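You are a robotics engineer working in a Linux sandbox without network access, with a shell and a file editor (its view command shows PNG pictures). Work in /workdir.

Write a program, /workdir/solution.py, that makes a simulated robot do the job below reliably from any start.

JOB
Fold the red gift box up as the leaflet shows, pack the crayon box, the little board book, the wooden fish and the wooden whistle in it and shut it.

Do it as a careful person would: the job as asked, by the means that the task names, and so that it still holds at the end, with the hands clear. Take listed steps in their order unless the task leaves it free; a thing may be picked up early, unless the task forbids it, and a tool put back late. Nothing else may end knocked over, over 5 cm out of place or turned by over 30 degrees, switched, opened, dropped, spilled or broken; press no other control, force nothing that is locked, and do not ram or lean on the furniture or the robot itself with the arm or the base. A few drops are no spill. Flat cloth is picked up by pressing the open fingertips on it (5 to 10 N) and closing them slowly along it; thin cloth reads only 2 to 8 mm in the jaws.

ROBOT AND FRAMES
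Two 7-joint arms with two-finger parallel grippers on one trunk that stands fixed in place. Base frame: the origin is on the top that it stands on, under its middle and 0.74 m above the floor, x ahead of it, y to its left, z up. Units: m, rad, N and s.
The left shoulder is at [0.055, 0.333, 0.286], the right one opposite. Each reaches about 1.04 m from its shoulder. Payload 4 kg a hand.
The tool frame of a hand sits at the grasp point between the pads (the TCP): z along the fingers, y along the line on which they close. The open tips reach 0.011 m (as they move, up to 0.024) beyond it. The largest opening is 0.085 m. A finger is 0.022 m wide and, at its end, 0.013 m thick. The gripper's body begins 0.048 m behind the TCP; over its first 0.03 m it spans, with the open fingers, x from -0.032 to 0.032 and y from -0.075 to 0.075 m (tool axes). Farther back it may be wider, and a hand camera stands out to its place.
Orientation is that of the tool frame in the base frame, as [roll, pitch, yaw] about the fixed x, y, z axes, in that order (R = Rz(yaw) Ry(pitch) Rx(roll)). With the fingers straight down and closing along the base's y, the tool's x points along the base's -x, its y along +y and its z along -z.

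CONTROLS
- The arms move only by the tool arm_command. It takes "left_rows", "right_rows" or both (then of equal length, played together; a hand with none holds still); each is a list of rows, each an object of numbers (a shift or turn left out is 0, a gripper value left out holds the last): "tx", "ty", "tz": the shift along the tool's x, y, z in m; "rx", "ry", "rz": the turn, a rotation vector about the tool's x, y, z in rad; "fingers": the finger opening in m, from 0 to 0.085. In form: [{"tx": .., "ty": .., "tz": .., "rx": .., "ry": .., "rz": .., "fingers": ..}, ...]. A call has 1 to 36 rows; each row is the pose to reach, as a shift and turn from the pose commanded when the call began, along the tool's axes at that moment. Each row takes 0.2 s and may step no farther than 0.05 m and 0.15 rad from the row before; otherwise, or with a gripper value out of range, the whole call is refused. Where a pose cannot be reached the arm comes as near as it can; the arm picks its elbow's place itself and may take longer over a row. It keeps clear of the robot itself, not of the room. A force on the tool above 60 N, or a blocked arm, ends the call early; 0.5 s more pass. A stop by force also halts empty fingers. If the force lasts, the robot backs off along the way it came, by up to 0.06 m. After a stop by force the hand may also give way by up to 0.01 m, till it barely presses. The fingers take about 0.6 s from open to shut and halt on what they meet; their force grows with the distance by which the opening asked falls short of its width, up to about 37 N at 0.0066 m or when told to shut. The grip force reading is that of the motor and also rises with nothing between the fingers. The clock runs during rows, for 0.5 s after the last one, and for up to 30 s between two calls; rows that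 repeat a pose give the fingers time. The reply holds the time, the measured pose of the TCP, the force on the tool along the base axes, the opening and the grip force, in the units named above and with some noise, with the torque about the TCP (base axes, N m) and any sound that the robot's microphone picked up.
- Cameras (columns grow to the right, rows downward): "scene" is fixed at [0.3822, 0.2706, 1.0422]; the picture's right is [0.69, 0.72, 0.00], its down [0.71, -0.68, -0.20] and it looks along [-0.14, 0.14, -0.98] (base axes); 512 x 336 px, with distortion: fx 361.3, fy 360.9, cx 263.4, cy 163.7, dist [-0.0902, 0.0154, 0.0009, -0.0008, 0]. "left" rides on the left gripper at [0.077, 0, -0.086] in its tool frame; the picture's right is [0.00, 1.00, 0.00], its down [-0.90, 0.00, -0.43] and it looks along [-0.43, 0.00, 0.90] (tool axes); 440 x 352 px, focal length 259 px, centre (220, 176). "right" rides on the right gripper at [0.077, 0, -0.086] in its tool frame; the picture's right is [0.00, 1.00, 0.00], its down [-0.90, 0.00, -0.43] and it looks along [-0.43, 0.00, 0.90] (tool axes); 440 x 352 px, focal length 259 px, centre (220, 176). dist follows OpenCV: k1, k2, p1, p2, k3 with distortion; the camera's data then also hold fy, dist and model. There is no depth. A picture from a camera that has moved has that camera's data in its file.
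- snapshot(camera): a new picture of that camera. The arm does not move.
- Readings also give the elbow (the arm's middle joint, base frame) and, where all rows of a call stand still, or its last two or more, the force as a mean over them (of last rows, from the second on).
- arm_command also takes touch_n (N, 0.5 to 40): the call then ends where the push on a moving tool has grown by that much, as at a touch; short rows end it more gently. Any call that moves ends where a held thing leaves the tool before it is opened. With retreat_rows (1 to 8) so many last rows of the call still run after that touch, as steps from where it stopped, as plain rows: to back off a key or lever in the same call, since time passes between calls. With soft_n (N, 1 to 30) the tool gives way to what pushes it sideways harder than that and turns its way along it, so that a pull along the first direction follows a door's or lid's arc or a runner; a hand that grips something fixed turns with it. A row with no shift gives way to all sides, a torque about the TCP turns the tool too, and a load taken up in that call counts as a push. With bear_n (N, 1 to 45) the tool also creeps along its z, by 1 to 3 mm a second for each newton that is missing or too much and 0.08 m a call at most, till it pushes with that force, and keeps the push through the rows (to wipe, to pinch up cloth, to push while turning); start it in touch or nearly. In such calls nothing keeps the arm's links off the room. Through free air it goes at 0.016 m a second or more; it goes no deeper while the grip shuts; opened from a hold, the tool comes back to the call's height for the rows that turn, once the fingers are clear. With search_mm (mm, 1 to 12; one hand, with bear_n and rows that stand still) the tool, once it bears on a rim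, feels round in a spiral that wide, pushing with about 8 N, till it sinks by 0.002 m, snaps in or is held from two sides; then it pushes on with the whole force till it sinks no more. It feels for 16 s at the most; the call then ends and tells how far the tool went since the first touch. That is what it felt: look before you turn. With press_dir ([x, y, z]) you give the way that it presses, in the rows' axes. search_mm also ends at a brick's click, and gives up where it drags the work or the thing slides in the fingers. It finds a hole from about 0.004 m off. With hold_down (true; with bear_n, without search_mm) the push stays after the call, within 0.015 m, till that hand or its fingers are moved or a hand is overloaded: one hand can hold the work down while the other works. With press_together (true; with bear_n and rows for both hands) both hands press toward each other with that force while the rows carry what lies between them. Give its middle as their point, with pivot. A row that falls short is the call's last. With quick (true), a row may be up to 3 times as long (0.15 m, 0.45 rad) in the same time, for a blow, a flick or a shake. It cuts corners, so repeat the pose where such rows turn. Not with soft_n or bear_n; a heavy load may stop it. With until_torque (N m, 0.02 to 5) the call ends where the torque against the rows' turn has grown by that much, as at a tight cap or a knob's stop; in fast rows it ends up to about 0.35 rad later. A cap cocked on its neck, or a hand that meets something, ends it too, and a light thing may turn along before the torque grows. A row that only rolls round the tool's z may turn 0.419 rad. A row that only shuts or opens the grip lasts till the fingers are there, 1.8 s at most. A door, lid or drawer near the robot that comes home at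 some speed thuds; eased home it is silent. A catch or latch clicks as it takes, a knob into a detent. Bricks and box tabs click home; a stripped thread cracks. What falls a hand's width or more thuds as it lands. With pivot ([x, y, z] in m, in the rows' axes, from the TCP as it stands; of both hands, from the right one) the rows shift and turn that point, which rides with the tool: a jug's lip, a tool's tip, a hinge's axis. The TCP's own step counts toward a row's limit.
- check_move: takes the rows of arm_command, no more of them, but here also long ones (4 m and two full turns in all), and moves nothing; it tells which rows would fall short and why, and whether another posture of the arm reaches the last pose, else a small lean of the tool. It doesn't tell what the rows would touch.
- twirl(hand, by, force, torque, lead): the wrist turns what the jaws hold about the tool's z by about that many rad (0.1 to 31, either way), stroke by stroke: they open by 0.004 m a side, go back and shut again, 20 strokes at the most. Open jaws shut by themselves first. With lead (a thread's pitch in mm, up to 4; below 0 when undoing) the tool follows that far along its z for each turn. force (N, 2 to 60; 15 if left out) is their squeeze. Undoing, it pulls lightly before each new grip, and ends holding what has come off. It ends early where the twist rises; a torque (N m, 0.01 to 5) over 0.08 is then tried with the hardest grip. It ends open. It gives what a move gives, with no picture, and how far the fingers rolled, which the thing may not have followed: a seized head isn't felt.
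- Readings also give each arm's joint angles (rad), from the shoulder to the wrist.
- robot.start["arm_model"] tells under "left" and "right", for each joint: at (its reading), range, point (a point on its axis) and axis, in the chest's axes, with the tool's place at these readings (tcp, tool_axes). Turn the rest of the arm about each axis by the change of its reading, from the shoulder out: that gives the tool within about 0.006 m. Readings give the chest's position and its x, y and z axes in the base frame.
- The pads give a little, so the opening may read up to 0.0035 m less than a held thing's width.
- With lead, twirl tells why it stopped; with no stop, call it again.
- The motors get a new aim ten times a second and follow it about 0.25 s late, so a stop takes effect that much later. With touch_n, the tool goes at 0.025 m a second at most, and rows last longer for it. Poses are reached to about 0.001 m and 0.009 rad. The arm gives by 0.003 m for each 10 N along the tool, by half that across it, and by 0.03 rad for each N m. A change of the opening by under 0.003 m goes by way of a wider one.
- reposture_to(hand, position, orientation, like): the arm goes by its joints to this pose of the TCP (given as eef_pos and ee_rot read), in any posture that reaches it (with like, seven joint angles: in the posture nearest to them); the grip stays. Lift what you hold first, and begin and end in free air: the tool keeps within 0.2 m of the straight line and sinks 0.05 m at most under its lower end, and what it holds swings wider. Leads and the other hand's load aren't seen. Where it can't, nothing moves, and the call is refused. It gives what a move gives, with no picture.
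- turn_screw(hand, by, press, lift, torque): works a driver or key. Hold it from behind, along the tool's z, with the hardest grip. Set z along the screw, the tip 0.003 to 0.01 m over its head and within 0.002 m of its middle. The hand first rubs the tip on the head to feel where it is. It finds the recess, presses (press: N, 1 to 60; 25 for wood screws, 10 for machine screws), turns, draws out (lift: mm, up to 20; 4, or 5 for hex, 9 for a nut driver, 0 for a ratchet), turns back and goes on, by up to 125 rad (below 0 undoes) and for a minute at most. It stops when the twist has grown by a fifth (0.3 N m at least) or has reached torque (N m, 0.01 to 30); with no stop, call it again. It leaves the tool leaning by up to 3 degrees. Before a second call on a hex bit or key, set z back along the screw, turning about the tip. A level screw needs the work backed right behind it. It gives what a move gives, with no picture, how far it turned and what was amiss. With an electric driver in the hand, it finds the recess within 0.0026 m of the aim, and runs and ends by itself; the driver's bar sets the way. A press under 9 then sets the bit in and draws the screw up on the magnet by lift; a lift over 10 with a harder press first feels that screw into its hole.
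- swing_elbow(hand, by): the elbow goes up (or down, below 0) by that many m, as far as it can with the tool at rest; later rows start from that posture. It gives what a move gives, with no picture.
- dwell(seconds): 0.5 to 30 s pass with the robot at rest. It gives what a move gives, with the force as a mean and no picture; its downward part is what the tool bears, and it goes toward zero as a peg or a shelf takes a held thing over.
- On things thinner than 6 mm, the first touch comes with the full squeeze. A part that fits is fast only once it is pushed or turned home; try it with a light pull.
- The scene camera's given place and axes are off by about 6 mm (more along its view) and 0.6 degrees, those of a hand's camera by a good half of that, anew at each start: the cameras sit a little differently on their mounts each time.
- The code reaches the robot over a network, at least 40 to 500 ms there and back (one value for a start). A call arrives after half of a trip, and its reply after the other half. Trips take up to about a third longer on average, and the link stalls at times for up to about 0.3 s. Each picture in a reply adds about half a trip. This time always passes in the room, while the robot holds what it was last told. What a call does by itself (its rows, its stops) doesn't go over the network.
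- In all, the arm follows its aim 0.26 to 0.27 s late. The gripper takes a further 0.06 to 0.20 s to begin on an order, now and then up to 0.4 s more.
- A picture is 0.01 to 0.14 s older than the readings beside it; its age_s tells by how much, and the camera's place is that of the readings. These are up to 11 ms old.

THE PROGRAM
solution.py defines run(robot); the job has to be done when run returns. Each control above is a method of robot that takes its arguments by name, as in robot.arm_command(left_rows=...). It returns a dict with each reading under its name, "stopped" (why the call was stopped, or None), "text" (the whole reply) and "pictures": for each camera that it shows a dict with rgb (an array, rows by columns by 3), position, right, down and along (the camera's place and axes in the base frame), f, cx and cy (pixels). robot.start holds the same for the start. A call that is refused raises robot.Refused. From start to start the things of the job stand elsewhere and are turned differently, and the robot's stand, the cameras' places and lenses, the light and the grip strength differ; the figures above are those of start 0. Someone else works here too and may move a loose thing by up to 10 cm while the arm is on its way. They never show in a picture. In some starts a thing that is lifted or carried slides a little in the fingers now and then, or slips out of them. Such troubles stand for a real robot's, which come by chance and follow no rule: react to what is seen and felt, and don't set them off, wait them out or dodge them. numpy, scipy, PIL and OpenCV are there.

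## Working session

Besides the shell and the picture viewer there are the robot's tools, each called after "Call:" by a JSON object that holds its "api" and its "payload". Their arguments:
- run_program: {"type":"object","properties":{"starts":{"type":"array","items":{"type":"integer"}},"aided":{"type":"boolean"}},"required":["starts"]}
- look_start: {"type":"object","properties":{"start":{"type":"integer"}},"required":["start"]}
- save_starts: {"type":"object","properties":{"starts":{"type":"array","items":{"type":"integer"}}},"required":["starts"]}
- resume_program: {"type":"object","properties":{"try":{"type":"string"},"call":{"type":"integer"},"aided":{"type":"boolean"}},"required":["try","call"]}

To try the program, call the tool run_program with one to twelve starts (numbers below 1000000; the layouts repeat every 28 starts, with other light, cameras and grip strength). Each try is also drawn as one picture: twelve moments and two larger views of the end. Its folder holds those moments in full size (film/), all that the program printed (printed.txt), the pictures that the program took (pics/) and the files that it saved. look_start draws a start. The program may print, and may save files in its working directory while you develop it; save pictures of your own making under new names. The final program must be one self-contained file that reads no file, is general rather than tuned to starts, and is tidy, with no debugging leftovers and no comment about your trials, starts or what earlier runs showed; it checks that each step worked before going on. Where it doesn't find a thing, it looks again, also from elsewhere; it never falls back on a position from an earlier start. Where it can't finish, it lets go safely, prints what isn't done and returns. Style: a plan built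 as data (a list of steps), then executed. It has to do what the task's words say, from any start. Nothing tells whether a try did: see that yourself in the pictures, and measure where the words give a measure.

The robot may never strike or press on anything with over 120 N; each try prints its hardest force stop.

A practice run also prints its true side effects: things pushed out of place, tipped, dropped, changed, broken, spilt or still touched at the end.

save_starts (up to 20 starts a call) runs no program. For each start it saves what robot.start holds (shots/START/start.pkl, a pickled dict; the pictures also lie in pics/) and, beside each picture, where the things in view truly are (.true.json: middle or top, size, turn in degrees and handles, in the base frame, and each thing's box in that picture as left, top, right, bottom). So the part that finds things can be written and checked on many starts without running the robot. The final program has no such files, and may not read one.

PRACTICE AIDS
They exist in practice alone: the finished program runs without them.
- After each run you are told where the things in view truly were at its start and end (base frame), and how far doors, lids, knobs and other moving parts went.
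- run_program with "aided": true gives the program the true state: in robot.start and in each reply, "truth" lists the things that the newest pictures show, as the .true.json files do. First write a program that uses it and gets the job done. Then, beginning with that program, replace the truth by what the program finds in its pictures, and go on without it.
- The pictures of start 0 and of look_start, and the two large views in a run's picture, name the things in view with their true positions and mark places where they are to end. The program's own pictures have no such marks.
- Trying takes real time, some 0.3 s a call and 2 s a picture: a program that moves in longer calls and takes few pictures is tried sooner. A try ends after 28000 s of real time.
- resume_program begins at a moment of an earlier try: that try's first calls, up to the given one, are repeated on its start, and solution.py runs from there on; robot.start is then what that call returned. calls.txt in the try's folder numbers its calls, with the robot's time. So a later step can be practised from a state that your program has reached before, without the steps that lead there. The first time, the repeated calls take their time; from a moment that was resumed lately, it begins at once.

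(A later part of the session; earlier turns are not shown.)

View /workdir/v/m2.png

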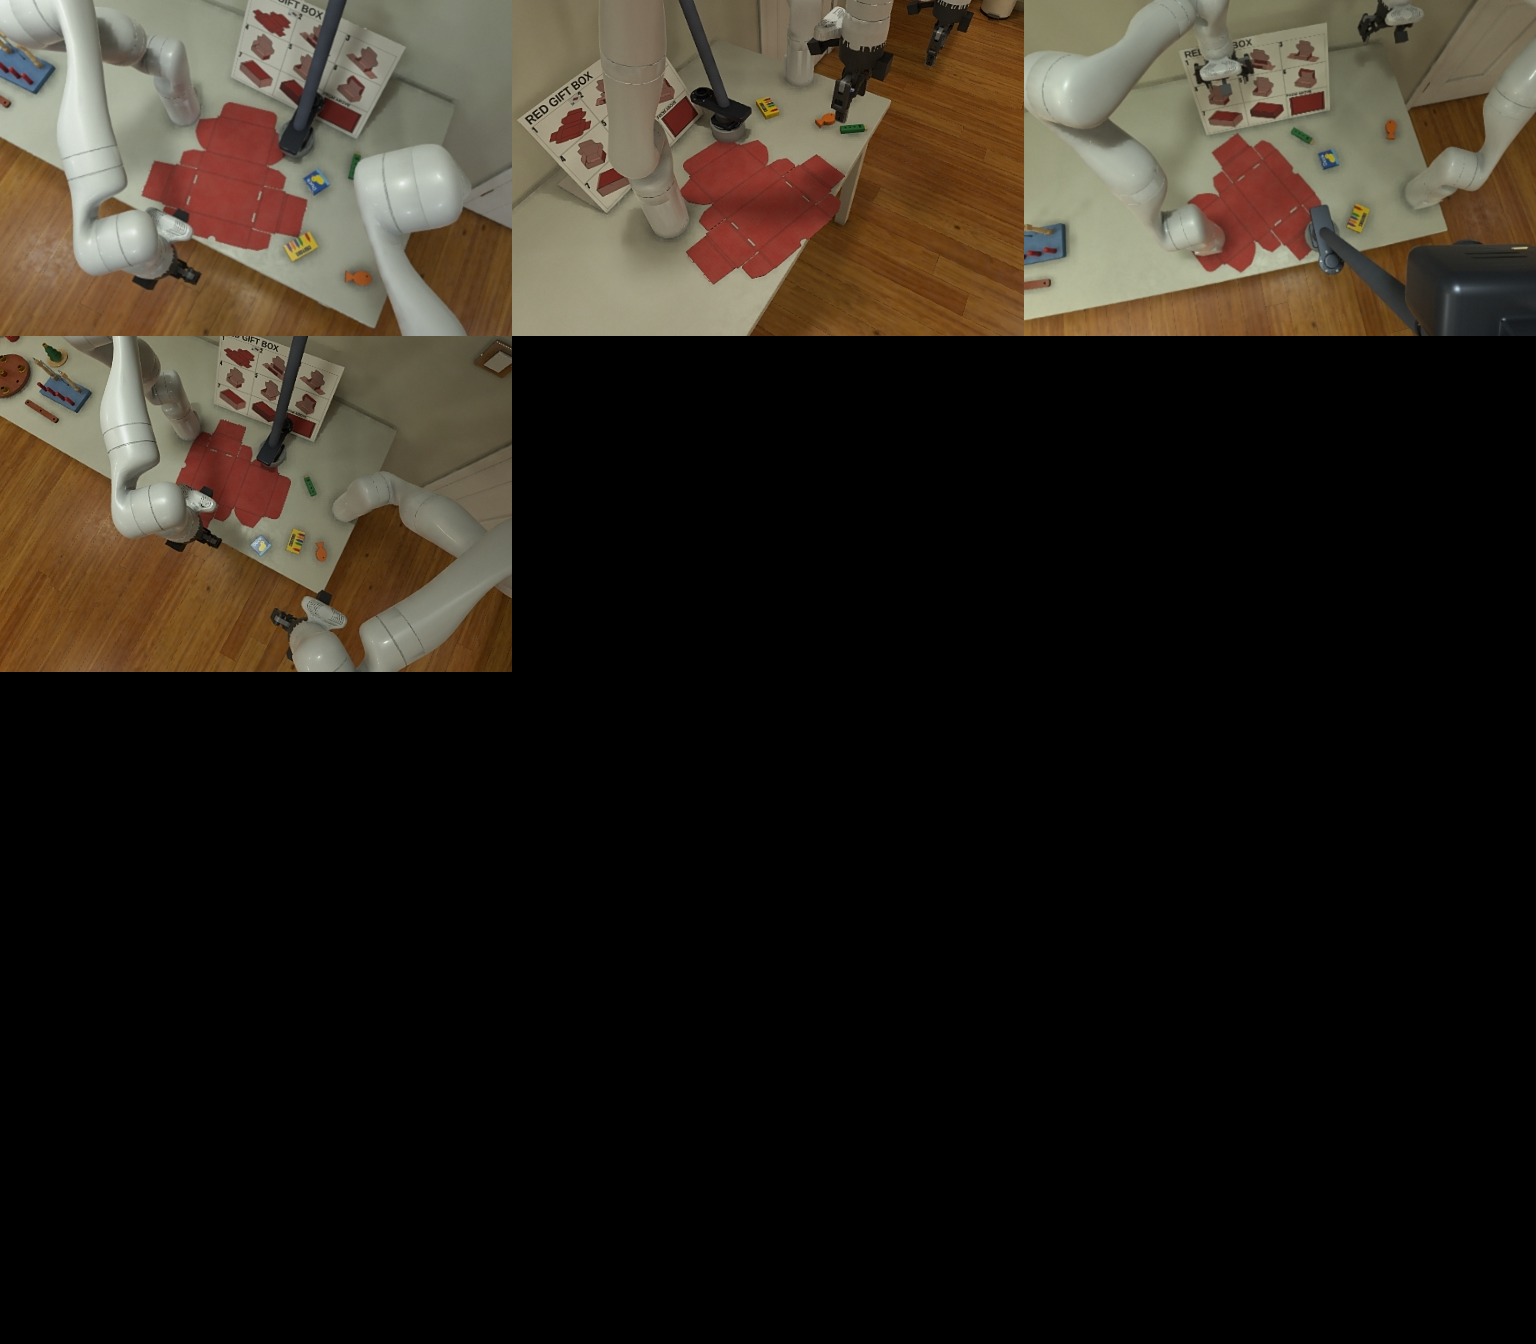

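```bash
cd /workdir; cat > util.py <<'EOF'
import numpy as np, cv2, pickle, json, glob
def project(cam, P):
    P=np.asarray(P,float)
    d=P-np.asarray(cam['position'])
    z=d@np.asarray(cam['along']); zz=np.where(z>1e-4,z,np.nan)
    x=d@np.asarray(cam['right'])/zz; y=d@np.asarray(cam['down'])/zz
    if 'dist' in cam:
        k1,k2,p1,p2,k3=cam['dist']
        r2=x*x+y*y; r2=np.where(r2<1.6,r2,np.nan)
        s=1+k1*r2+k2*r2*r2+k3*r2**3
        x,y=x*s+2*p1*x*y+p2*(r2+2*x*x), y*s+p1*(r2+2*y*y)+2*p2*x*y
    return np.stack([cam['f']*x+cam['cx'], cam.get('fy',cam['f'])*y+cam['cy']],-1)
def topdown(cam,x0,x1,y0,y1,res,z=0.0):
    xs=np.arange(x1,x0,-res); ys=np.arange(y1,y0,-res)
    X,Y=np.meshgrid(xs,ys,indexing='ij')
    uv=np.nan_to_num(project(cam,np.stack([X,Y,np.full_like(X,z)],-1)),nan=-10).astype(np.float32)
    return cv2.remap(np.ascontiguousarray(cam['rgb']),uv[...,0],uv[...,1],cv2.INTER_CUBIC)
def load(i): return pickle.load(open(f'/workdir/shots/{i}/start.pkl','rb'))
def truth(i):
    T={}
    for f in glob.glob(f'/workdir/shots/{i}/pics/*.true.json'):
        for t in json.load(open(f))['things']: T[t['name']]=t
    return T
EOF
python3 -c "
from util import *
ims=[]
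for i in range(28):
    s=load(i)
    im=topdown(s['scene'],-0.25,0.65,-0.7,0.9,0.004).copy()
    def px(x,y): return (int((0.9-y)/0.004),int((0.65-x)/0.004))
    for x,y in [(0,0),(0.06,0.33),(0.06,-0.33)]: cv2.circle(im,px(x,y),11,(0,255,255),1)
    cv2.putText(im,str(i),(5,20),0,0.7,(255,255,0),2)
    ims.append(im[...,::-1])
cv2.imwrite('v/td.png',np.vstack([np.hstack(ims[r*4:r*4+4]) for r in range(7)]))
im=cv2.imread('shots/20/pics/000_scene.png')[0:110,130:330]
im2=cv2.imread('shots/26/pics/000_scene.png')[20:140,140:320]
cv2.imwrite('v/a.png',cv2.resize(im2,None,fx=7,fy=7,interpolation=cv2.INTER_CUBIC))
"
```

```text
Traceback (most recent call last):
  File "<string>", line 6, in <module>
    im=topdown(s['scene'],-0.25,0.65,-0.7,0.9,0.004).copy()
               ~^^^^^^^^^
KeyError: 'scene'
```

View /workdir/v/td.png

```text
The path /workdir/v/td.png does not exist. Please provide a valid path.
```

```bash
cd /workdir; python3 -c "
from util import *
ims=[]
for i in range(28):
    s=load(i)['pictures']
    im=topdown(s['scene'],-0.25,0.65,-0.7,0.9,0.004).copy()
    def px(x,y): return (int((0.9-y)/0.004),int((0.65-x)/0.004))
    for x,y in [(0,0),(0.06,0.33),(0.06,-0.33)]: cv2.circle(im,px(x,y),11,(0,255,255),1)
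    cv2.putText(im,str(i),(5,20),0,0.7,(255,255,0),2)
    ims.append(im[...,::-1])
cv2.imwrite('v/td.png',np.vstack([np.hstack(ims[r*4:r*4+4]) for r in range(7)]))
im2=cv2.imread('shots/26/pics/000_scene.png')[20:140,140:320]
cv2.imwrite('v/a.png',cv2.resize(im2,None,fx=7,fy=7,interpolation=cv2.INTER_CUBIC))
print(load(0).keys())
"
```

```text
dict_keys(['stopped', 'text', 'time_s', 'left_eef_pos', 'left_ee_rot', 'left_contact_force', 'left_torque', 'left_opening', 'left_finger_force', 'left_joint angles', 'left_elbow', 'right_eef_pos', 'right_ee_rot', 'right_contact_force', 'right_torque', 'right_opening', 'right_finger_force', 'right_joint angles', 'right_elbow', 'chest position', 'chest axes', 'pictures', 'arm_model'])
```

View /workdir/v/td.png

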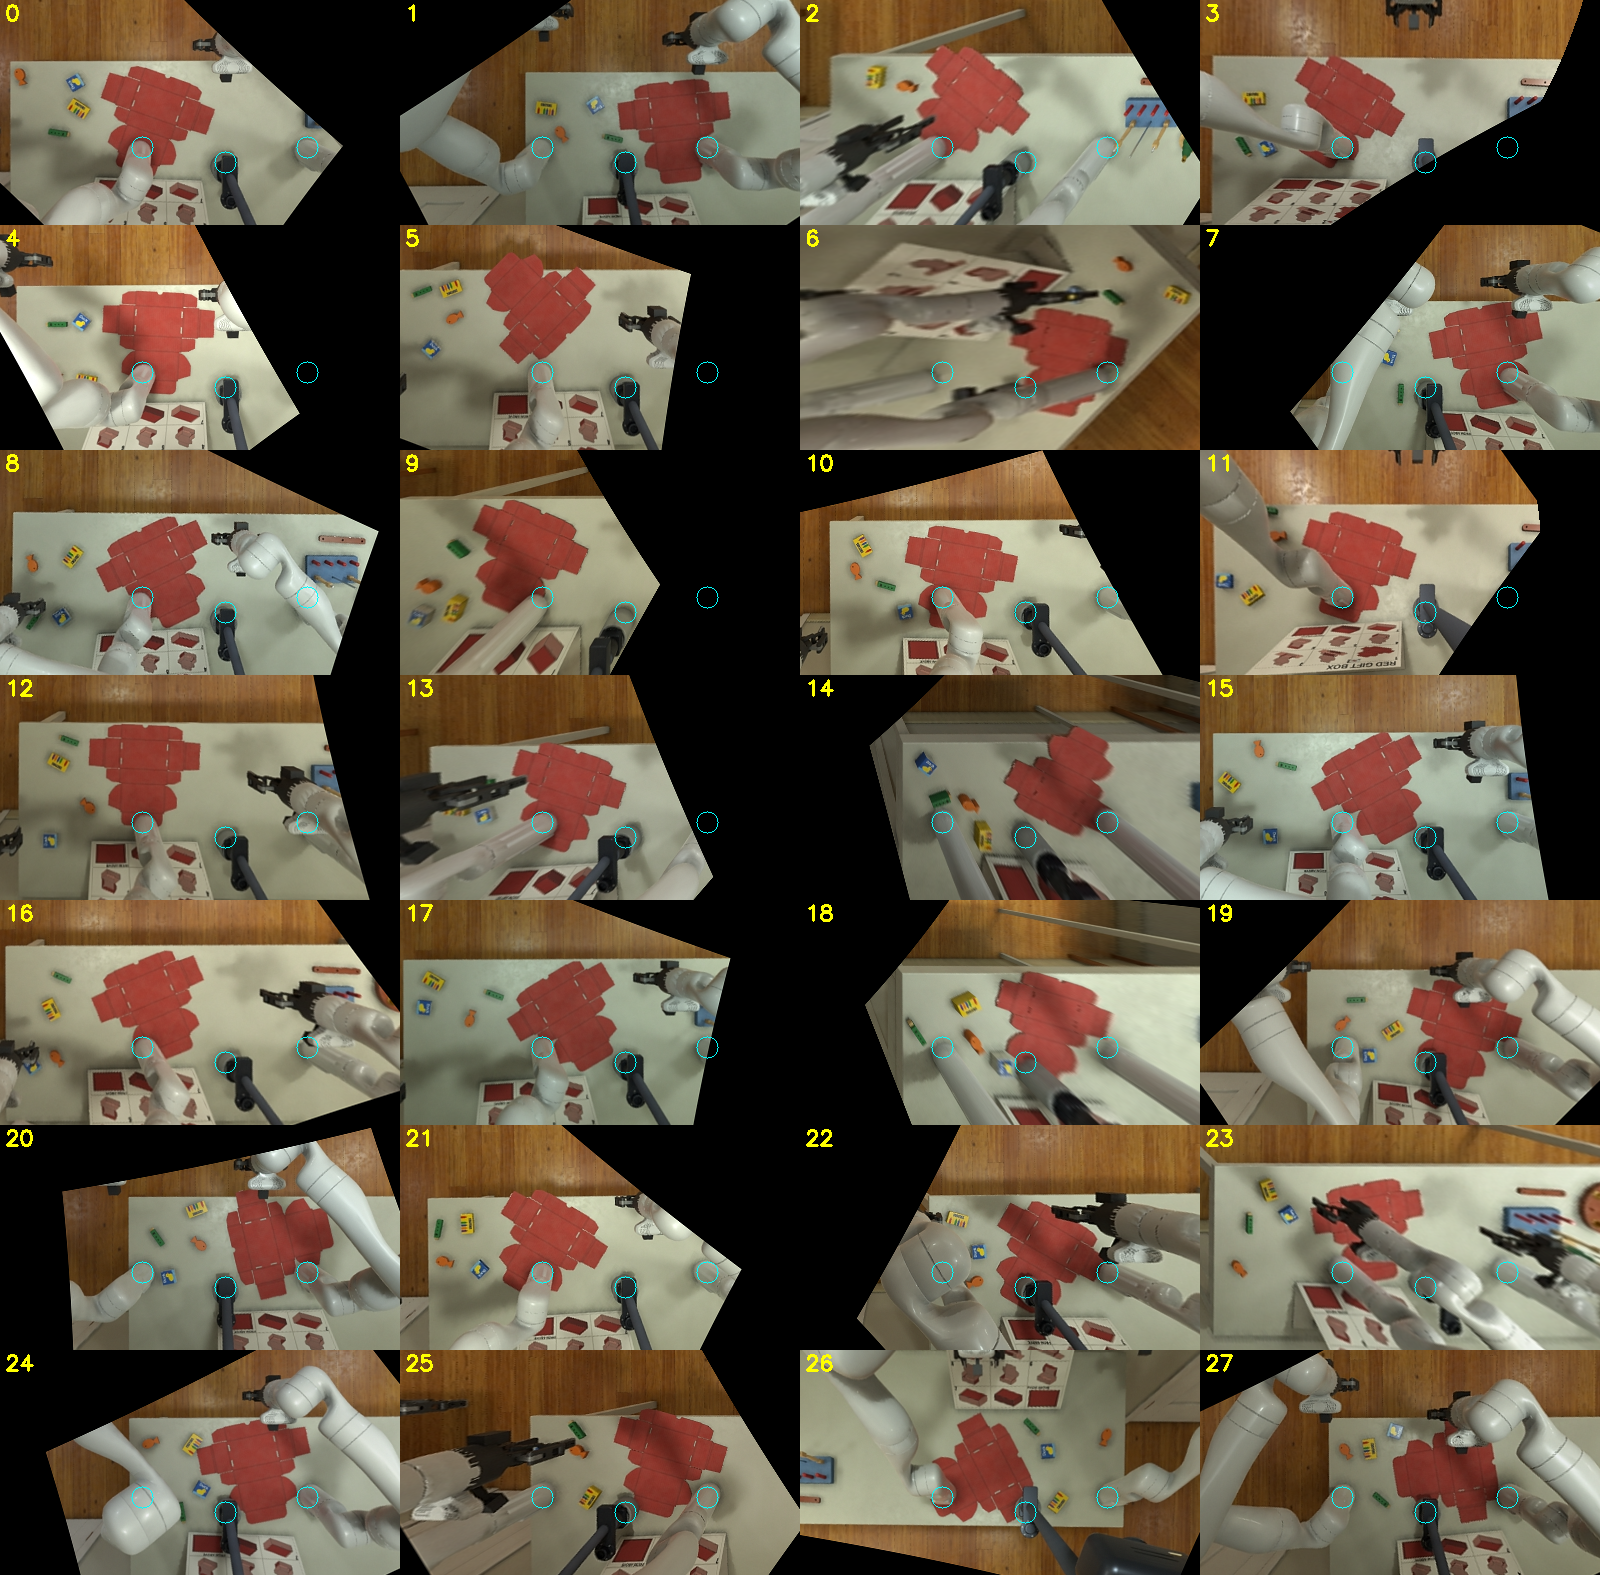

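```bash
cd /workdir; python3 -c "
from util import *
from collections import defaultdict
D=defaultdict(list)
for i in range(28):
    T=truth(i); b=T['red gift box']; c=np.array(b['centre'][:2])
    # frame: u toward 'right', v toward the lid
    ps=[(t['name'],t) for t in T.values() if 'pivot' in t]
    ax=None
    for n,t in ps:
        if 'right' in n: ax=np.array(t['axis'][:2]); break
    if ax is None:
        for n,t in ps:
            if 'left' in n: ax=-np.array(t['axis'][:2]); break
    v=-ax/np.linalg.norm(ax); u=np.array([v[1],-v[0]])
    y=np.radians(b['yaw']); uu=np.array([np.cos(y),np.sin(y)]); u=uu*np.sign(uu@u); v=np.array([-u[1],u[0]])
    for n,t in T.items():
        if not n.startswith('red gift box '): continue
        for k in ['centre','pivot','handles','top']:
            if k in t:
                p=np.array(t[k]).reshape(-1,3)[0]; D[n,k].append([(p[:2]-c)@u,(p[:2]-c)@v,p[2]])
        if 'axis' in t: D[n,'axis'].append([np.array(t['axis'][:2])@u/1000,np.array(t['axis'][:2])@v/1000,0]); D[n,'so'].append(np.array(t['shut_open']+[0])/1000)
for k in sorted(D): print(k,len(D[k]),np.round(np.mean(D[k],0)*1000,1))
"
cat > solution.py <<'EOF'
import numpy as np
from scipy.spatial.transform import Rotation as Rot
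def rpy(R): return [float(v) for v in Rot.from_matrix(R).as_euler('xyz')]
CAM=np.array([0.077,0,-0.086])
RC=np.array([[0,1,0],[-0.903,0,-0.43],[-0.43,0,0.903]]).T
def look(robot,hand,eye,at,up):
    eye=np.array(eye,float); z=np.array(at)-eye; z/=np.linalg.norm(z)
    x=np.cross(z,up); x/=np.linalg.norm(x); y=np.cross(z,x)
    R=np.stack([x,y,z],1)@RC.T
    p=eye-R@CAM
    try:
        r=robot.reposture_to(hand=hand,position=[float(v) for v in p],orientation=rpy(R))
        print(r['text'])
        robot.snapshot(camera=hand)
    except robot.Refused as e: print('refused',e)
def run(robot):
    import os,sys
    print(os.getcwd(),os.listdir('.'),sys.version,[a for a in dir(robot) if not a.startswith('_')])
    look(robot,'right',[0.25,0.083,0.27],[0.49,0.083,0.133],[0,0,1])
    look(robot,'right',[0.33,0.0,0.25],[0.49,0.0,0.16],[0,0,1])
    look(robot,'right',[0.33,0.15,0.25],[0.49,0.15,0.16],[0,0,1])
EOF
```

```text
('red gift box back wall', 'axis') 19 [1. 0. 0.]
('red gift box back wall', 'centre') 19 [ 0.  88.8  2. ]
('red gift box back wall', 'pivot') 19 [ 0.1 59.2  2. ]
('red gift box back wall', 'so') 19 [90.  0.  0.]
('red gift box front wall', 'axis') 26 [-1. -0.  0.]
('red gift box front wall', 'centre') 26 [ -0.1 -88.1   2. ]
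('red gift box front wall', 'pivot') 26 [ -0.1 -59.    2. ]
('red gift box front wall', 'so') 26 [90.  0.  0.]
('red gift box inside', 'top') 28 [-0.1  4.   3. ]
('red gift box left back ear', 'axis') 17 [0. 1. 0.]
('red gift box left back ear', 'centre') 17 [-120.9   87.3    2. ]
('red gift box left back ear', 'handles') 17 [-141.8   83.6    2. ]
('red gift box left back ear', 'pivot') 17 [-94.8  89.4   2. ]
('red gift box left back ear', 'so') 17 [90.  0.  0.]
('red gift box left front ear', 'axis') 24 [0. 1. 0.]
('red gift box left front ear', 'centre') 24 [-121.1  -87.     2. ]
('red gift box left front ear', 'handles') 24 [-142.   -83.1    2. ]
('red gift box left front ear', 'pivot') 24 [-95.  -89.1   2. ]
('red gift box left front ear', 'so') 24 [90.  0.  0.]
('red gift box left inner wall', 'axis') 21 [0. 1. 0.]
('red gift box left inner wall', 'centre') 21 [-193.1    0.3    2. ]
('red gift box left inner wall', 'handles') 21 [-2.144e+02  2.000e-01  2.000e+00]
('red gift box left inner wall', 'pivot') 21 [-164.2    0.2    2. ]
('red gift box left inner wall', 'so') 21 [90.  0.  0.]
('red gift box left lid wing', 'axis') 8 [0. 1. 0.]
('red gift box left lid wing', 'centre') 8 [-108.6  176.6    2. ]
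('red gift box left lid wing', 'handles') 8 [-128.6  189.2    2. ]
('red gift box left lid wing', 'pivot') 8 [-86.8 174.1   2. ]
('red gift box left lid wing', 'so') 8 [90.  0.  0.]
('red gift box left outer wall', 'axis') 23 [0. 1. 0.]
('red gift box left outer wall', 'centre') 23 [-128.     0.2    2. ]
('red gift box left outer wall', 'pivot') 23 [-98.2   0.1   2. ]
('red gift box left outer wall', 'so') 23 [90.  0.  0.]
('red gift box left wall top', 'axis') 20 [0. 1. 0.]
('red gift box left wall top', 'centre') 20 [-160.9    0.4    2. ]
('red gift box left wall top', 'pivot') 20 [-157.2    0.2    2. ]
('red gift box left wall top', 'so') 20 [90.  0.  0.]
('red gift box lid', 'axis') 8 [ 1. -0.  0.]
('red gift box lid', 'centre') 8 [  0.3 175.4   2. ]
('red gift box lid', 'pivot') 8 [  0.3 118.    2. ]
('red gift box lid', 'so') 8 [90.  0.  0.]
('red gift box right back ear', 'axis') 12 [-0. -1.  0.]
('red gift box right back ear', 'centre') 12 [121.2  87.2   2. ]
('red gift box right back ear', 'handles') 12 [142.   83.2   2. ]
('red gift box right back ear', 'pivot') 12 [94.9 89.1  2. ]
('red gift box right back ear', 'so') 12 [90.  0.  0.]
('red gift box right front ear', 'axis') 21 [ 0. -1.  0.]
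('red gift box right front ear', 'centre') 21 [120.9 -87.2   2. ]
('red gift box right front ear', 'handles') 21 [141.9 -83.2   2. ]
('red gift box right front ear', 'pivot') 21 [ 94.8 -89.1   2. ]
('red gift box right front ear', 'so') 21 [90.  0.  0.]
('red gift box right inner wall', 'axis') 21 [ 0. -1.  0.]
('red gift box right inner wall', 'centre') 21 [193.1   0.    2. ]
('red gift box right inner wall', 'handles') 21 [214.3   0.    2. ]
('red gift box right inner wall', 'pivot') 21 [ 1.641e+02 -1.000e-01  2.000e+00]
('red gift box right inner wall', 'so') 21 [90.  0.  0.]
('red gift box right lid wing', 'axis') 10 [-0. -1.  0.]
('red gift box right lid wing', 'centre') 10 [109.  176.4   2. ]
('red gift box right lid wing', 'handles') 10 [129.1 188.8   2. ]
('red gift box right lid wing', 'pivot') 10 [ 87.1 174.    2. ]
('red gift box right lid wing', 'so') 10 [90.  0.  0.]
('red gift box right outer wall', 'axis') 18 [ 0. -1.  0.]
('red gift box right outer wall', 'centre') 18 [1.28e+02 1.00e-01 2.00e+00]
('red gift box right outer wall', 'pivot') 18 [98.3  0.1  2. ]
('red gift box right outer wall', 'so') 18 [90.  0.  0.]
('red gift box right wall top', 'axis') 17 [-0. -1.  0.]
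('red gift box right wall top', 'centre') 17 [160.8  -0.2   2. ]
('red gift box right wall top', 'pivot') 17 [157.3  -0.2   2. ]
('red gift box right wall top', 'so') 17 [90.  0.  0.]
('red gift box tuck flap', 'axis') 2 [ 1. -0.  0.]
('red gift box tuck flap', 'centre') 2 [  1.2 258.4   2. ]
('red gift box tuck flap', 'handles') 2 [  1.5 276.4   2. ]
('red gift box tuck flap', 'pivot') 2 [  1.5 232.2   2. ]
('red gift box tuck flap', 'so') 2 [90.  0.  0.]
```

Call:
{"api": "run_program", "payload": {"starts": [26], "aided": true}}

```text
start 26: the program ran to its end; ended at 16 s after 6 calls; force stops 0; side effects: none; picture: runs/003_start26/film.png
truly, at the start (base frame, m): red gift box middle [0.162, 0.135, 0.002], turned 28.0 degrees; crayon box middle [0.026, -0.121, 0.009], turned 143.0 degrees; red gift box inside top [0.16, 0.139, 0.003], turned 28.0 degrees; little board book middle [0.229, -0.079, 0.009], turned 5.0 degrees; wooden fish middle [0.287, -0.307, 0.009], turned -19.0 degrees; wooden whistle middle [0.323, -0.016, 0.009], turned -135.0 degrees; gift box leaflet middle [0.492, 0.083, 0.133], turned -90.0 degrees; red gift box right inner wall middle [0.333, 0.225, 0.002], turned to 0.0 degrees (shut 90.0, open 0.0); red gift box right wall top middle [0.304, 0.21, 0.002], turned to 0.0 degrees (shut 90.0, open 0.0); red gift box right front ear middle [0.309, 0.114, 0.002], turned to -0.0 degrees (shut 90.0, open 0.0); red gift box right outer wall middle [0.275, 0.195, 0.002], turned to -0.0 degrees (shut 90.0, open 0.0); red gift box right back ear middle [0.228, 0.269, 0.002], turned to 0.0 degrees (shut 90.0, open 0.0); red gift box front wall middle [0.203, 0.057, 0.002], turned to 0.0 degrees (shut 90.0, open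 0.0); red gift box right lid wing middle [0.176, 0.342, 0.002], turned to 0.0 degrees (shut 90.0, open 0.0); red gift box back wall middle [0.12, 0.214, 0.002], turned to -0.0 degrees (shut 90.0, open 0.0); red gift box lid middle [0.08, 0.291, 0.002], turned to -0.0 degrees (shut 90.0, open 0.0)
truly, at the end (base frame, m): red gift box middle [0.162, 0.135, 0.002], turned 28.0 degrees; crayon box middle [0.026, -0.121, 0.009], turned 143.0 degrees; little board book middle [0.229, -0.079, 0.009], turned 5.0 degrees; wooden fish middle [0.287, -0.307, 0.009], turned -19.0 degrees; wooden whistle middle [0.323, -0.016, 0.009], turned -135.0 degrees; gift box leaflet middle [0.492, 0.083, 0.133], turned -90.0 degrees; red gift box right front ear middle [0.309, 0.114, 0.002], turned to -0.0 degrees (shut 90.0, open 0.0); red gift box right inner wall middle [0.333, 0.225, 0.002], turned to 0.0 degrees (shut 90.0, open 0.0); red gift box right wall top middle [0.304, 0.21, 0.002], turned to 0.0 degrees (shut 90.0, open 0.0); red gift box right outer wall middle [0.275, 0.195, 0.002], turned to -0.0 degrees (shut 90.0, open 0.0); red gift box right back ear middle [0.228, 0.269, 0.002], turned to 0.0 degrees (shut 90.0, open 0.0); red gift box front wall middle [0.203, 0.057, 0.002], turned to 0.0 degrees (shut 90.0, open 0.0); red gift box back wall middle [0.12, 0.214, 0.002], turned to -0.0 degrees (shut 90.0, open 0.0); red gift box right lid wing middle [0.176, 0.342, 0.002], turned to 0.0 degrees (shut 90.0, open 0.0); red gift box lid middle [0.08, 0.291, 0.002], turned to -0.0 degrees (shut 90.0, open 0.0); red gift box left outer wall middle [0.048, 0.076, 0.002], turned to -0.0 degrees (shut 90.0, open 0.0)
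truly, parts that move: red gift box right inner wall turns from 90 (shut) to 0 (open) degrees: 0 at the start, 0 to 0 on the way, 0 at the end; red gift box right wall top turns from 90 (shut) to 0 (open) degrees: 0 at the start, 0 to 0 on the way, 0 at the end; red gift box right front ear turns from 90 (shut) to 0 (open) degrees: -0 at the start, -0 to -0 on the way, -0 at the end; red gift box right outer wall turns from 90 (shut) to 0 (open) degrees: -0 at the start, -0 to -0 on the way, -0 at the end; red gift box right back ear turns from 90 (shut) to 0 (open) degrees: 0 at the start, 0 to 0 on the way, 0 at the end; red gift box front wall turns from 90 (shut) to 0 (open) degrees: 0 at the start, 0 to 0 on the way, 0 at the end; red gift box right lid wing turns from 90 (shut) to 0 (open) degrees: 0 at the start, 0 to 0 on the way, 0 at the end; red gift box back wall turns from 90 (shut) to 0 (open) degrees: -0 at the start, -0 to -0 on the way, -0 at the end
/workdir/runs/003_start26 ['.link', 'solution.py', 'printed.txt', 'pics'] 3.13.15 (main, Aug  5 2026, 12:25:43) [GCC 15.3.0] ['Refused', 'start']
time_s: 11.2
left_eef_pos: [0.4245, 0.1764, 0.2513]
left_ee_rot: [-3.141, 0.0, -3.141]
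left_contact_force: [-0.5, 0.7, 0.5]
left_torque: [0.01, 0.0, 0.03]
left_opening: 0.0853
left_finger_force: 0.1
left_joint angles: [-0.105, 0.337, -0.667, 1.719, 0.225, 1.162, 2.517]
left_elbow: [0.1941, 0.352, 0.6844]
right_eef_pos: [0.3305, 0.0833, 0.1866]
right_ee_rot: [3.131, -1.494, 0.014]
right_contact_force: [-0.1, -0.6, 0.4]
right_torque: [-0.02, 0.01, -0.03]
right_opening: 0.0849
right_finger_force: 0.0
right_joint angles: [1.574, 0.995, -0.124, 1.95, -1.632, -1.611, 0.194]
right_elbow: [0.0662, 0.0227, 0.5169]
chest position: [0.0, -0.0, 0.2857]
chest axes: [[1.0, 0.0, 0.0], [0.0, 1.0, 0.0], [0.0, 0.0, 1.0]]
time_s: 13.1
left_eef_pos: [0.4246, 0.1763, 0.2513]
left_ee_rot: [-3.141, 0.0, -3.141]
left_contact_force: [0.9, -0.4, 1.0]
left_torque: [0.01, 0.04, 0.01]
left_opening: 0.0853
left_finger_force: 0.1
left_joint angles: [-0.105, 0.337, -0.667, 1.719, 0.225, 1.162, 2.517]
left_elbow: [0.1941, 0.352, 0.6844]
right_eef_pos: [0.4103, 0.0, 0.1675]
right_ee_rot: [3.11, -1.506, 0.03]
right_contact_force: [0.6, 0.2, 0.5]
right_torque: [0.0, 0.03, 0.02]
right_opening: 0.0849
right_finger_force: 0.1
right_joint angles: [1.602, 1.042, 0.209, 2.204, -1.473, -1.335, -0.11]
right_elbow: [0.0536, 0.0348, 0.4939]
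chest position: [0.0, -0.0, 0.2857]
chest axes: [[1.0, 0.0, 0.0], [0.0, 1.0, 0.0], [0.0, 0.0, 1.0]]
time_s: 15.4
left_eef_pos: [0.4245, 0.1764, 0.2513]
left_ee_rot: [-3.141, 0.0, -3.141]
left_contact_force: [0.1, 0.2, 1.1]
left_torque: [0.01, 0.01, 0.01]
left_opening: 0.0853
left_finger_force: 0.0
left_joint angles: [-0.105, 0.337, -0.667, 1.719, 0.225, 1.162, 2.517]
left_elbow: [0.1941, 0.352, 0.6844]
right_eef_pos: [0.4104, 0.1495, 0.1675]
right_ee_rot: [3.098, -1.503, 0.044]
right_contact_force: [0.8, -1.0, -0.5]
right_torque: [0.0, -0.01, 0.0]
right_opening: 0.0849
right_finger_force: 0.0
right_joint angles: [1.733, 1.115, 0.391, 1.716, -1.702, -1.173, 0.37]
right_elbow: [0.0062, 0.0453, 0.4721]
chest position: [0.0, -0.0, 0.2857]
chest axes: [[1.0, 0.0, 0.0], [0.0, 1.0, 0.0], [0.0, 0.0, 1.0]]
```

```bash
cd /workdir; ls -R runs/003_start26 | head -50; cat runs/003_start26/calls.txt; python3 -c "
import cv2,glob,numpy as np
fs=sorted(glob.glob('runs/003_start26/pics/*right.png'))
print(fs)
ims=[cv2.resize(cv2.imread(f),None,fx=2,fy=2,interpolation=cv2.INTER_CUBIC) for f in fs[-3:]]
cv2.imwrite('v/a.png',np.vstack([np.hstack([ims[2],ims[1]]),np.hstack([ims[0],ims[0]*0])]))
"
```

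```text
runs/003_start26:
calls.txt
film
film.png
pics
printed.txt
solution.py

runs/003_start26/film:
00_0s.png
01_0s.png
02_0s.png
03_11s.png
04_11s.png
05_11s.png
06_11s.png
07_11s.png
08_11s.png
09_16s.png
10_16s.png
11_16s.png

runs/003_start26/pics:
000_left.json
000_left.png
000_right.json
000_right.png
000_scene.json
000_scene.png
003_right.json
003_right.png
005_right.json
005_right.png
007_right.json
007_right.png
1 11.2 s reposture_to
2 11.3 s snapshot
3 13.1 s reposture_to
4 13.2 s snapshot
5 15.4 s reposture_to
6 15.5 s snapshot
['runs/003_start26/pics/000_right.png', 'runs/003_start26/pics/003_right.png', 'runs/003_start26/pics/005_right.png', 'runs/003_start26/pics/007_right.png']
```

View /workdir/v/a.png

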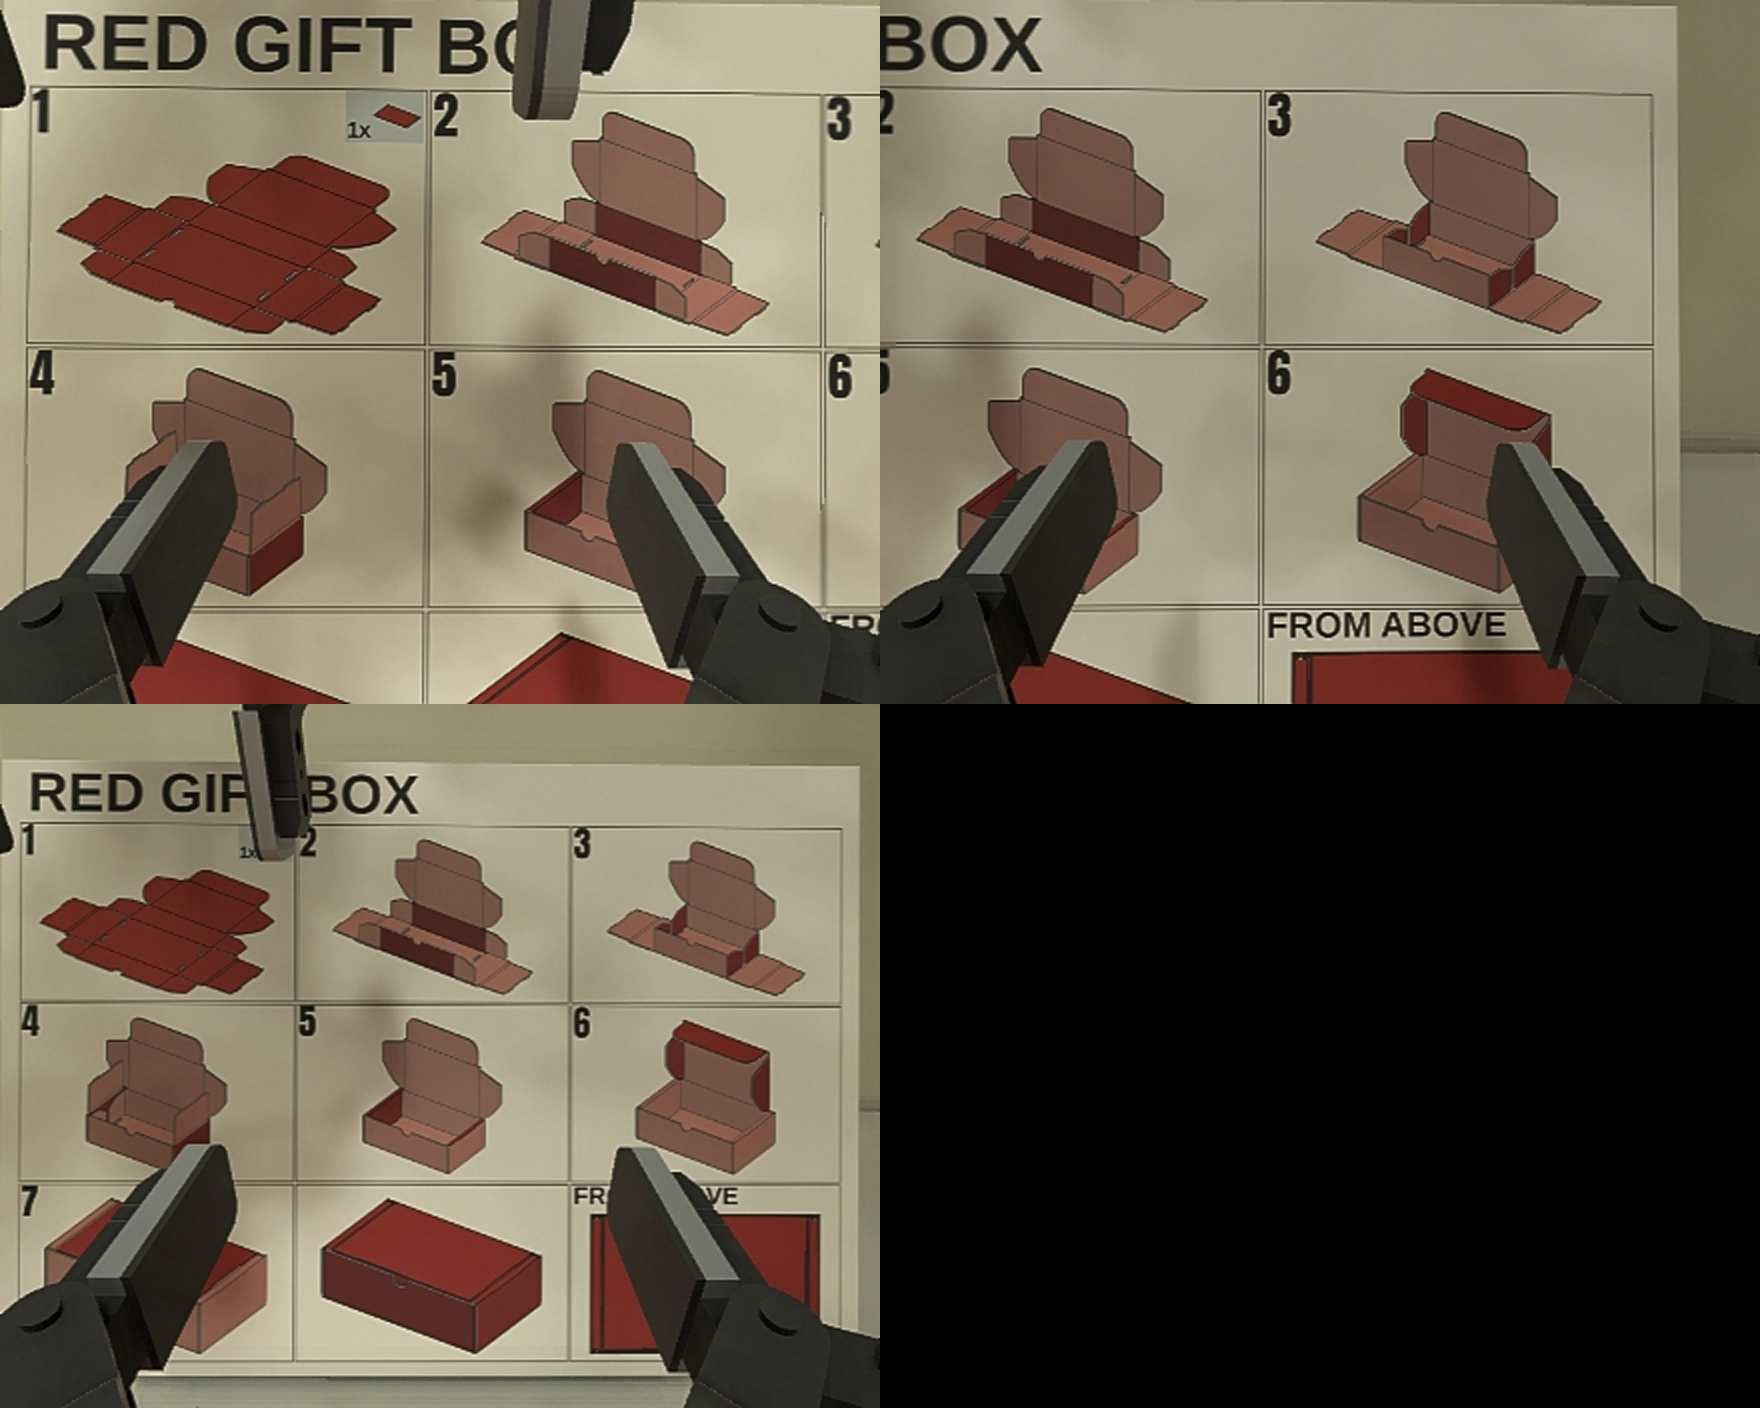

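```bash
cd /workdir; cat > dev.py <<'EOF'
import numpy as np, cv2
from scipy.spatial.transform import Rotation as Rot
from util import project, topdown
np.set_printoptions(precision=4,suppress=True,linewidth=200)
A=lambda *v: np.array(v,float)
Z=A(0,0,1)
def unit(v): v=np.asarray(v,float); return v/np.linalg.norm(v)
def rv(v): return Rot.from_rotvec(v).as_matrix()
def lg(R): return Rot.from_matrix(R).as_rotvec()
def rpy(R): return [float(v) for v in Rot.from_matrix(R).as_euler('xyz')]
def frame(z,y):
    z=unit(z); y=unit(np.asarray(y,float)-z*(z@y)); return np.stack([np.cross(y,z),y,z],1)
def framex(z,x):
    z=unit(z); x=unit(np.asarray(x,float)-z*(z@x)); return np.stack([x,np.cross(z,x),z],1)
CAM=A(0.077,0,-0.086)
RC=np.array([[0,1,0],[-0.903,0,-0.43],[-0.43,0,0.903]]).T
def reach(o):
    # tip beyond TCP at opening o
    return np.interp(o,[0,0.02,0.04,0.06,0.085],[0.024,0.0235,0.0215,0.018,0.011])
class Bot:
    def __init__(s,robot):
        s.r=robot; s.last=robot.start; s.T={}; s.note(robot.start); s.n=0
    def note(s,r):
        if 'left_eef_pos' in r: s.last=r
        for t in (r.get('truth') or []):
            s.T[t['name'].replace('red gift box ','')]=t
        return r
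    def call(s,name,**k):
        s.n+=1
        return s.note(getattr(s.r,name)(**k))
    def pose(s,h): return np.array(s.last[h+'_eef_pos']),Rot.from_euler('xyz',s.last[h+'_ee_rot']).as_matrix()
    def F(s,h): return np.array(s.last[h+'_contact_force'])
    def rows(s,h,way,step,rstep,comp=True):
        p0,R0=s.pose(h)
        if comp:
            f=R0.T@s.F(h)
            if np.linalg.norm(f)>2: p0=p0-R0@(f*A(0.00015,0.00015,0.0003))
        p,R=p0,R0; out=[]; o0=s.last[h+'_opening']
        for w in way:
            q,Q=w[0],w[1]; o=w[2] if len(w)>2 else None
            d=lg(R.T@Q); n=max(1,int(np.ceil(max(np.linalg.norm(q-p)/step,np.linalg.norm(d)/rstep))))
            for i in range(1,n+1):
                t=R0.T@(p+(q-p)*i/n-p0); r=lg(R0.T@R@rv(d*i/n))
                row=dict(zip(['tx','ty','tz','rx','ry','rz'],map(float,[*t,*r])))
                if o is not None: row['fingers']=float(o)
                out.append(row)
            p,R=q,Q
        return out
    def move(s,h,way,step=0.045,rstep=0.14,**k):
        rows=s.rows(h,way,step,rstep)
        assert len(rows)<=36,len(rows)
        r=s.call('arm_command',**{h+'_rows':rows},**k)
        if r['stopped'] and 'touch_n' not in k: print('STOP',h,r['stopped'])
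        return r
    def grip(s,h,o): return s.call('arm_command',**{h+'_rows':[{'fingers':float(o)}]})
    def rep(s,h,p,R,like=None):
        k={} if like is None else {'like':[float(v) for v in like]}
        return s.call('reposture_to',hand=h,position=[float(v) for v in p],orientation=rpy(R),**k)
    def snap(s,c): return s.call('snapshot',camera=c)['pictures'][c]
    def ang(s,cams=('scene',)):
        seen={}
        for c in cams:
            r=s.call('snapshot',camera=c)
            for t in r.get('truth') or []:
                if 'now' in t: seen[''.join(w[0] for w in t['name'].split()[3:])]=round(t['now'])
        return {k:v for k,v in seen.items() if v!=0}
    def box(s):
        b=s.T['red gift box']; c=A(*b['centre'][:2],0)
        y=np.radians(b['yaw']); u=A(np.cos(y),np.sin(y),0); v=np.cross(Z,u)
        if (A(*s.T['inside']['top'][:2],0)-c)@v<0: u,v=-u,-v
        return c,np.stack([u,v,Z],1)
EOF
cat > solution.py <<'EOF'
import sys; sys.path.insert(0,'/workdir')
from dev import *
import pickle
def run(robot):
    b=Bot(robot)
    c,B=b.box()
    pics=[]
    for uv in [(0,0.07,0.42),(-0.12,-0.03,0.2),(0.12,-0.03,0.2),(0.05,0.2,0.2),(-0.05,0.2,0.2)]:
        eye=c+B@A(*uv)
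        Rc=framex(-Z,A(0,1,0)); R=Rc@RC.T
        eye=eye+A(0.22*uv[2],0,0)
        p=eye-R@CAM
        try:
            r=b.rep('left',p,R)
        except robot.Refused as e: print(e); continue
        pics.append(b.snap('left'))
    r=b.grip('left',0); print(r.keys(), r['pictures'].keys())
    pickle.dump((c,B,pics),open('/workdir/v/outline.pkl','wb'))
EOF
```

```text
(no output)
```

Call:
{"api": "run_program", "payload": {"starts": [5], "aided": true}}

```text
start 5: the program ran to its end; ended at 29 s after 11 calls; force stops 0; side effects: none; picture: runs/004_start5/film.png
truly, at the start (base frame, m): red gift box middle [0.292, 0.297, 0.002], turned -45.0 degrees; crayon box middle [0.399, 0.678, 0.009], turned 111.0 degrees; red gift box inside top [0.294, 0.3, 0.003], turned -45.0 degrees; little board book middle [0.162, 0.756, 0.009], turned -134.0 degrees; wooden fish middle [0.285, 0.665, 0.009], turned 116.0 degrees; wooden whistle middle [0.386, 0.795, 0.009], turned 112.0 degrees; red gift box right front ear middle [0.316, 0.15, 0.002], turned to -0.0 degrees (shut 90.0, open 0.0); red gift box right inner wall middle [0.429, 0.161, 0.002], turned to 0.0 degrees (shut 90.0, open 0.0); red gift box right wall top middle [0.406, 0.184, 0.002], turned to 0.0 degrees (shut 90.0, open 0.0); red gift box right outer wall middle [0.383, 0.207, 0.002], turned to -0.0 degrees (shut 90.0, open 0.0); red gift box right back ear middle [0.439, 0.274, 0.002], turned to 0.0 degrees (shut 90.0, open 0.0); red gift box front wall middle [0.23, 0.234, 0.002], turned to 0.0 degrees (shut 90.0, open 0.0); red gift box back wall middle [0.354, 0.36, 0.002], turned to -0.0 degrees (shut 90.0, open 0.0); red gift box right lid wing middle [0.493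, 0.346, 0.002], turned to 0.0 degrees (shut 90.0, open 0.0); red gift box left lid wing middle [0.338, 0.499, 0.002], turned to 0.0 degrees (shut 90.0, open 0.0)
truly, at the end (base frame, m): red gift box middle [0.292, 0.297, 0.002], turned -45.0 degrees; crayon box middle [0.399, 0.678, 0.009], turned 111.0 degrees; red gift box inside top [0.294, 0.3, 0.003], turned -45.0 degrees; wooden whistle middle [0.386, 0.795, 0.009], turned 112.0 degrees; red gift box tuck flap middle [0.473, 0.481, 0.002], turned to -0.0 degrees (shut 90.0, open 0.0); red gift box lid middle [0.415, 0.422, 0.002], turned to -0.0 degrees (shut 90.0, open 0.0); red gift box right lid wing middle [0.493, 0.346, 0.002], turned to 0.0 degrees (shut 90.0, open 0.0); red gift box left lid wing middle [0.338, 0.499, 0.002], turned to 0.0 degrees (shut 90.0, open 0.0); red gift box back wall middle [0.354, 0.36, 0.002], turned to -0.0 degrees (shut 90.0, open 0.0); red gift box right back ear middle [0.439, 0.274, 0.002], turned to 0.0 degrees (shut 90.0, open 0.0); red gift box left back ear middle [0.267, 0.444, 0.002], turned to 0.0 degrees (shut 90.0, open 0.0); red gift box right outer wall middle [0.383, 0.207, 0.002], turned to -0.0 degrees (shut 90.0, open 0.0); red gift box left outer wall middle [0.2, 0.387, 0.002], turned to -0.0 degrees (shut 90.0, open 0.0); red gift box right front ear middle [0.316, 0.15, 0.002], turned to -0.0 degrees (shut 90.0, open 0.0); red gift box right wall top middle [0.406, 0.184, 0.002], turned to 0.0 degrees (shut 90.0, open 0.0); red gift box right inner wall middle [0.429, 0.161, 0.002], turned to 0.0 degrees (shut 90.0, open 0.0)
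truly, parts that move: red gift box right front ear turns from 90 (shut) to 0 (open) degrees: -0 at the start, -0 to -0 on the way, -0 at the end; red gift box right inner wall turns from 90 (shut) to 0 (open) degrees: 0 at the start, 0 to 0 on the way, 0 at the end; red gift box right wall top turns from 90 (shut) to 0 (open) degrees: 0 at the start, 0 to 0 on the way, 0 at the end; red gift box right outer wall turns from 90 (shut) to 0 (open) degrees: -0 at the start, -0 to -0 on the way, -0 at the end; red gift box right back ear turns from 90 (shut) to 0 (open) degrees: 0 at the start, 0 to 0 on the way, 0 at the end; red gift box front wall turns from 90 (shut) to 0 (open) degrees: 0 at the start, 0 to 0 on the way, 0 at the end; red gift box back wall turns from 90 (shut) to 0 (open) degrees: -0 at the start, -0 to -0 on the way, -0 at the end; red gift box right lid wing turns from 90 (shut) to 0 (open) degrees: 0 at the start, 0 to 0 on the way, 0 at the end
dict_keys(['stopped', 'text', 'time_s', 'left_eef_pos', 'left_ee_rot', 'left_contact_force', 'left_mean force', 'left_torque', 'left_opening', 'left_finger_force', 'left_joint angles', 'left_elbow', 'right_eef_pos', 'right_ee_rot', 'right_contact_force', 'right_mean force', 'right_torque', 'right_opening', 'right_finger_force', 'right_joint angles', 'right_elbow', "left joints allow a turn about the tool's z of", 'chest position', 'chest axes', 'truth', 'pictures']) dict_keys([])
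```

```bash
cd /workdir; cat > v/outl.py <<'EOF'
import sys; sys.path.insert(0,'/workdir')
from dev import *
import pickle
c,B,pics=pickle.load(open('v/outline.pkl','rb'))
def rect(cam,c,B,u0,u1,v0,v1,res,z=0.003):
    U,V=np.meshgrid(np.arange(u0,u1,res),np.arange(v1,v0,-res))
    P=c+U[...,None]*B[:,0]+V[...,None]*B[:,1]+z*Z
    uv=np.nan_to_num(project(cam,P),nan=-10).astype(np.float32)
    return cv2.remap(np.ascontiguousarray(cam['rgb']),uv[...,0],uv[...,1],cv2.INTER_CUBIC)
res=0.0003
def grid(im,u0,v1):
    im=im.copy()
    for u in range(-240,241,20):
        x=int(round((u/1000-u0)/res)); 
        for v in range(-140,301,20):
            y=int(round((v1-v/1000)/res)); cv2.drawMarker(im,(x,y),(0,255,255),0,7,1)
        cv2.putText(im,str(u),(x-15,12),0,0.4,(0,0,255),1)
    for v in range(-140,301,20): cv2.putText(im,str(v),(0,int((v1-v/1000)/res)+4),0,0.4,(0,0,255),1)
    return im
a=grid(rect(pics[1],c,B,-0.24,0.01,-0.13,0.13,res),-0.24,0.13)
b=grid(rect(pics[3],c,B,-0.01,0.16,0.04,0.30,res),-0.01,0.30)
h=min(len(a),len(b))
cv2.imwrite('v/a.png',np.hstack([a[:h],b[:h]])[...,::-1])
cv2.imwrite('v/b.png',np.hstack([p['rgb'] for p in pics[:3]])[...,::-1])
EOF
python3 v/outl.py
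```

```text
(no output)
```

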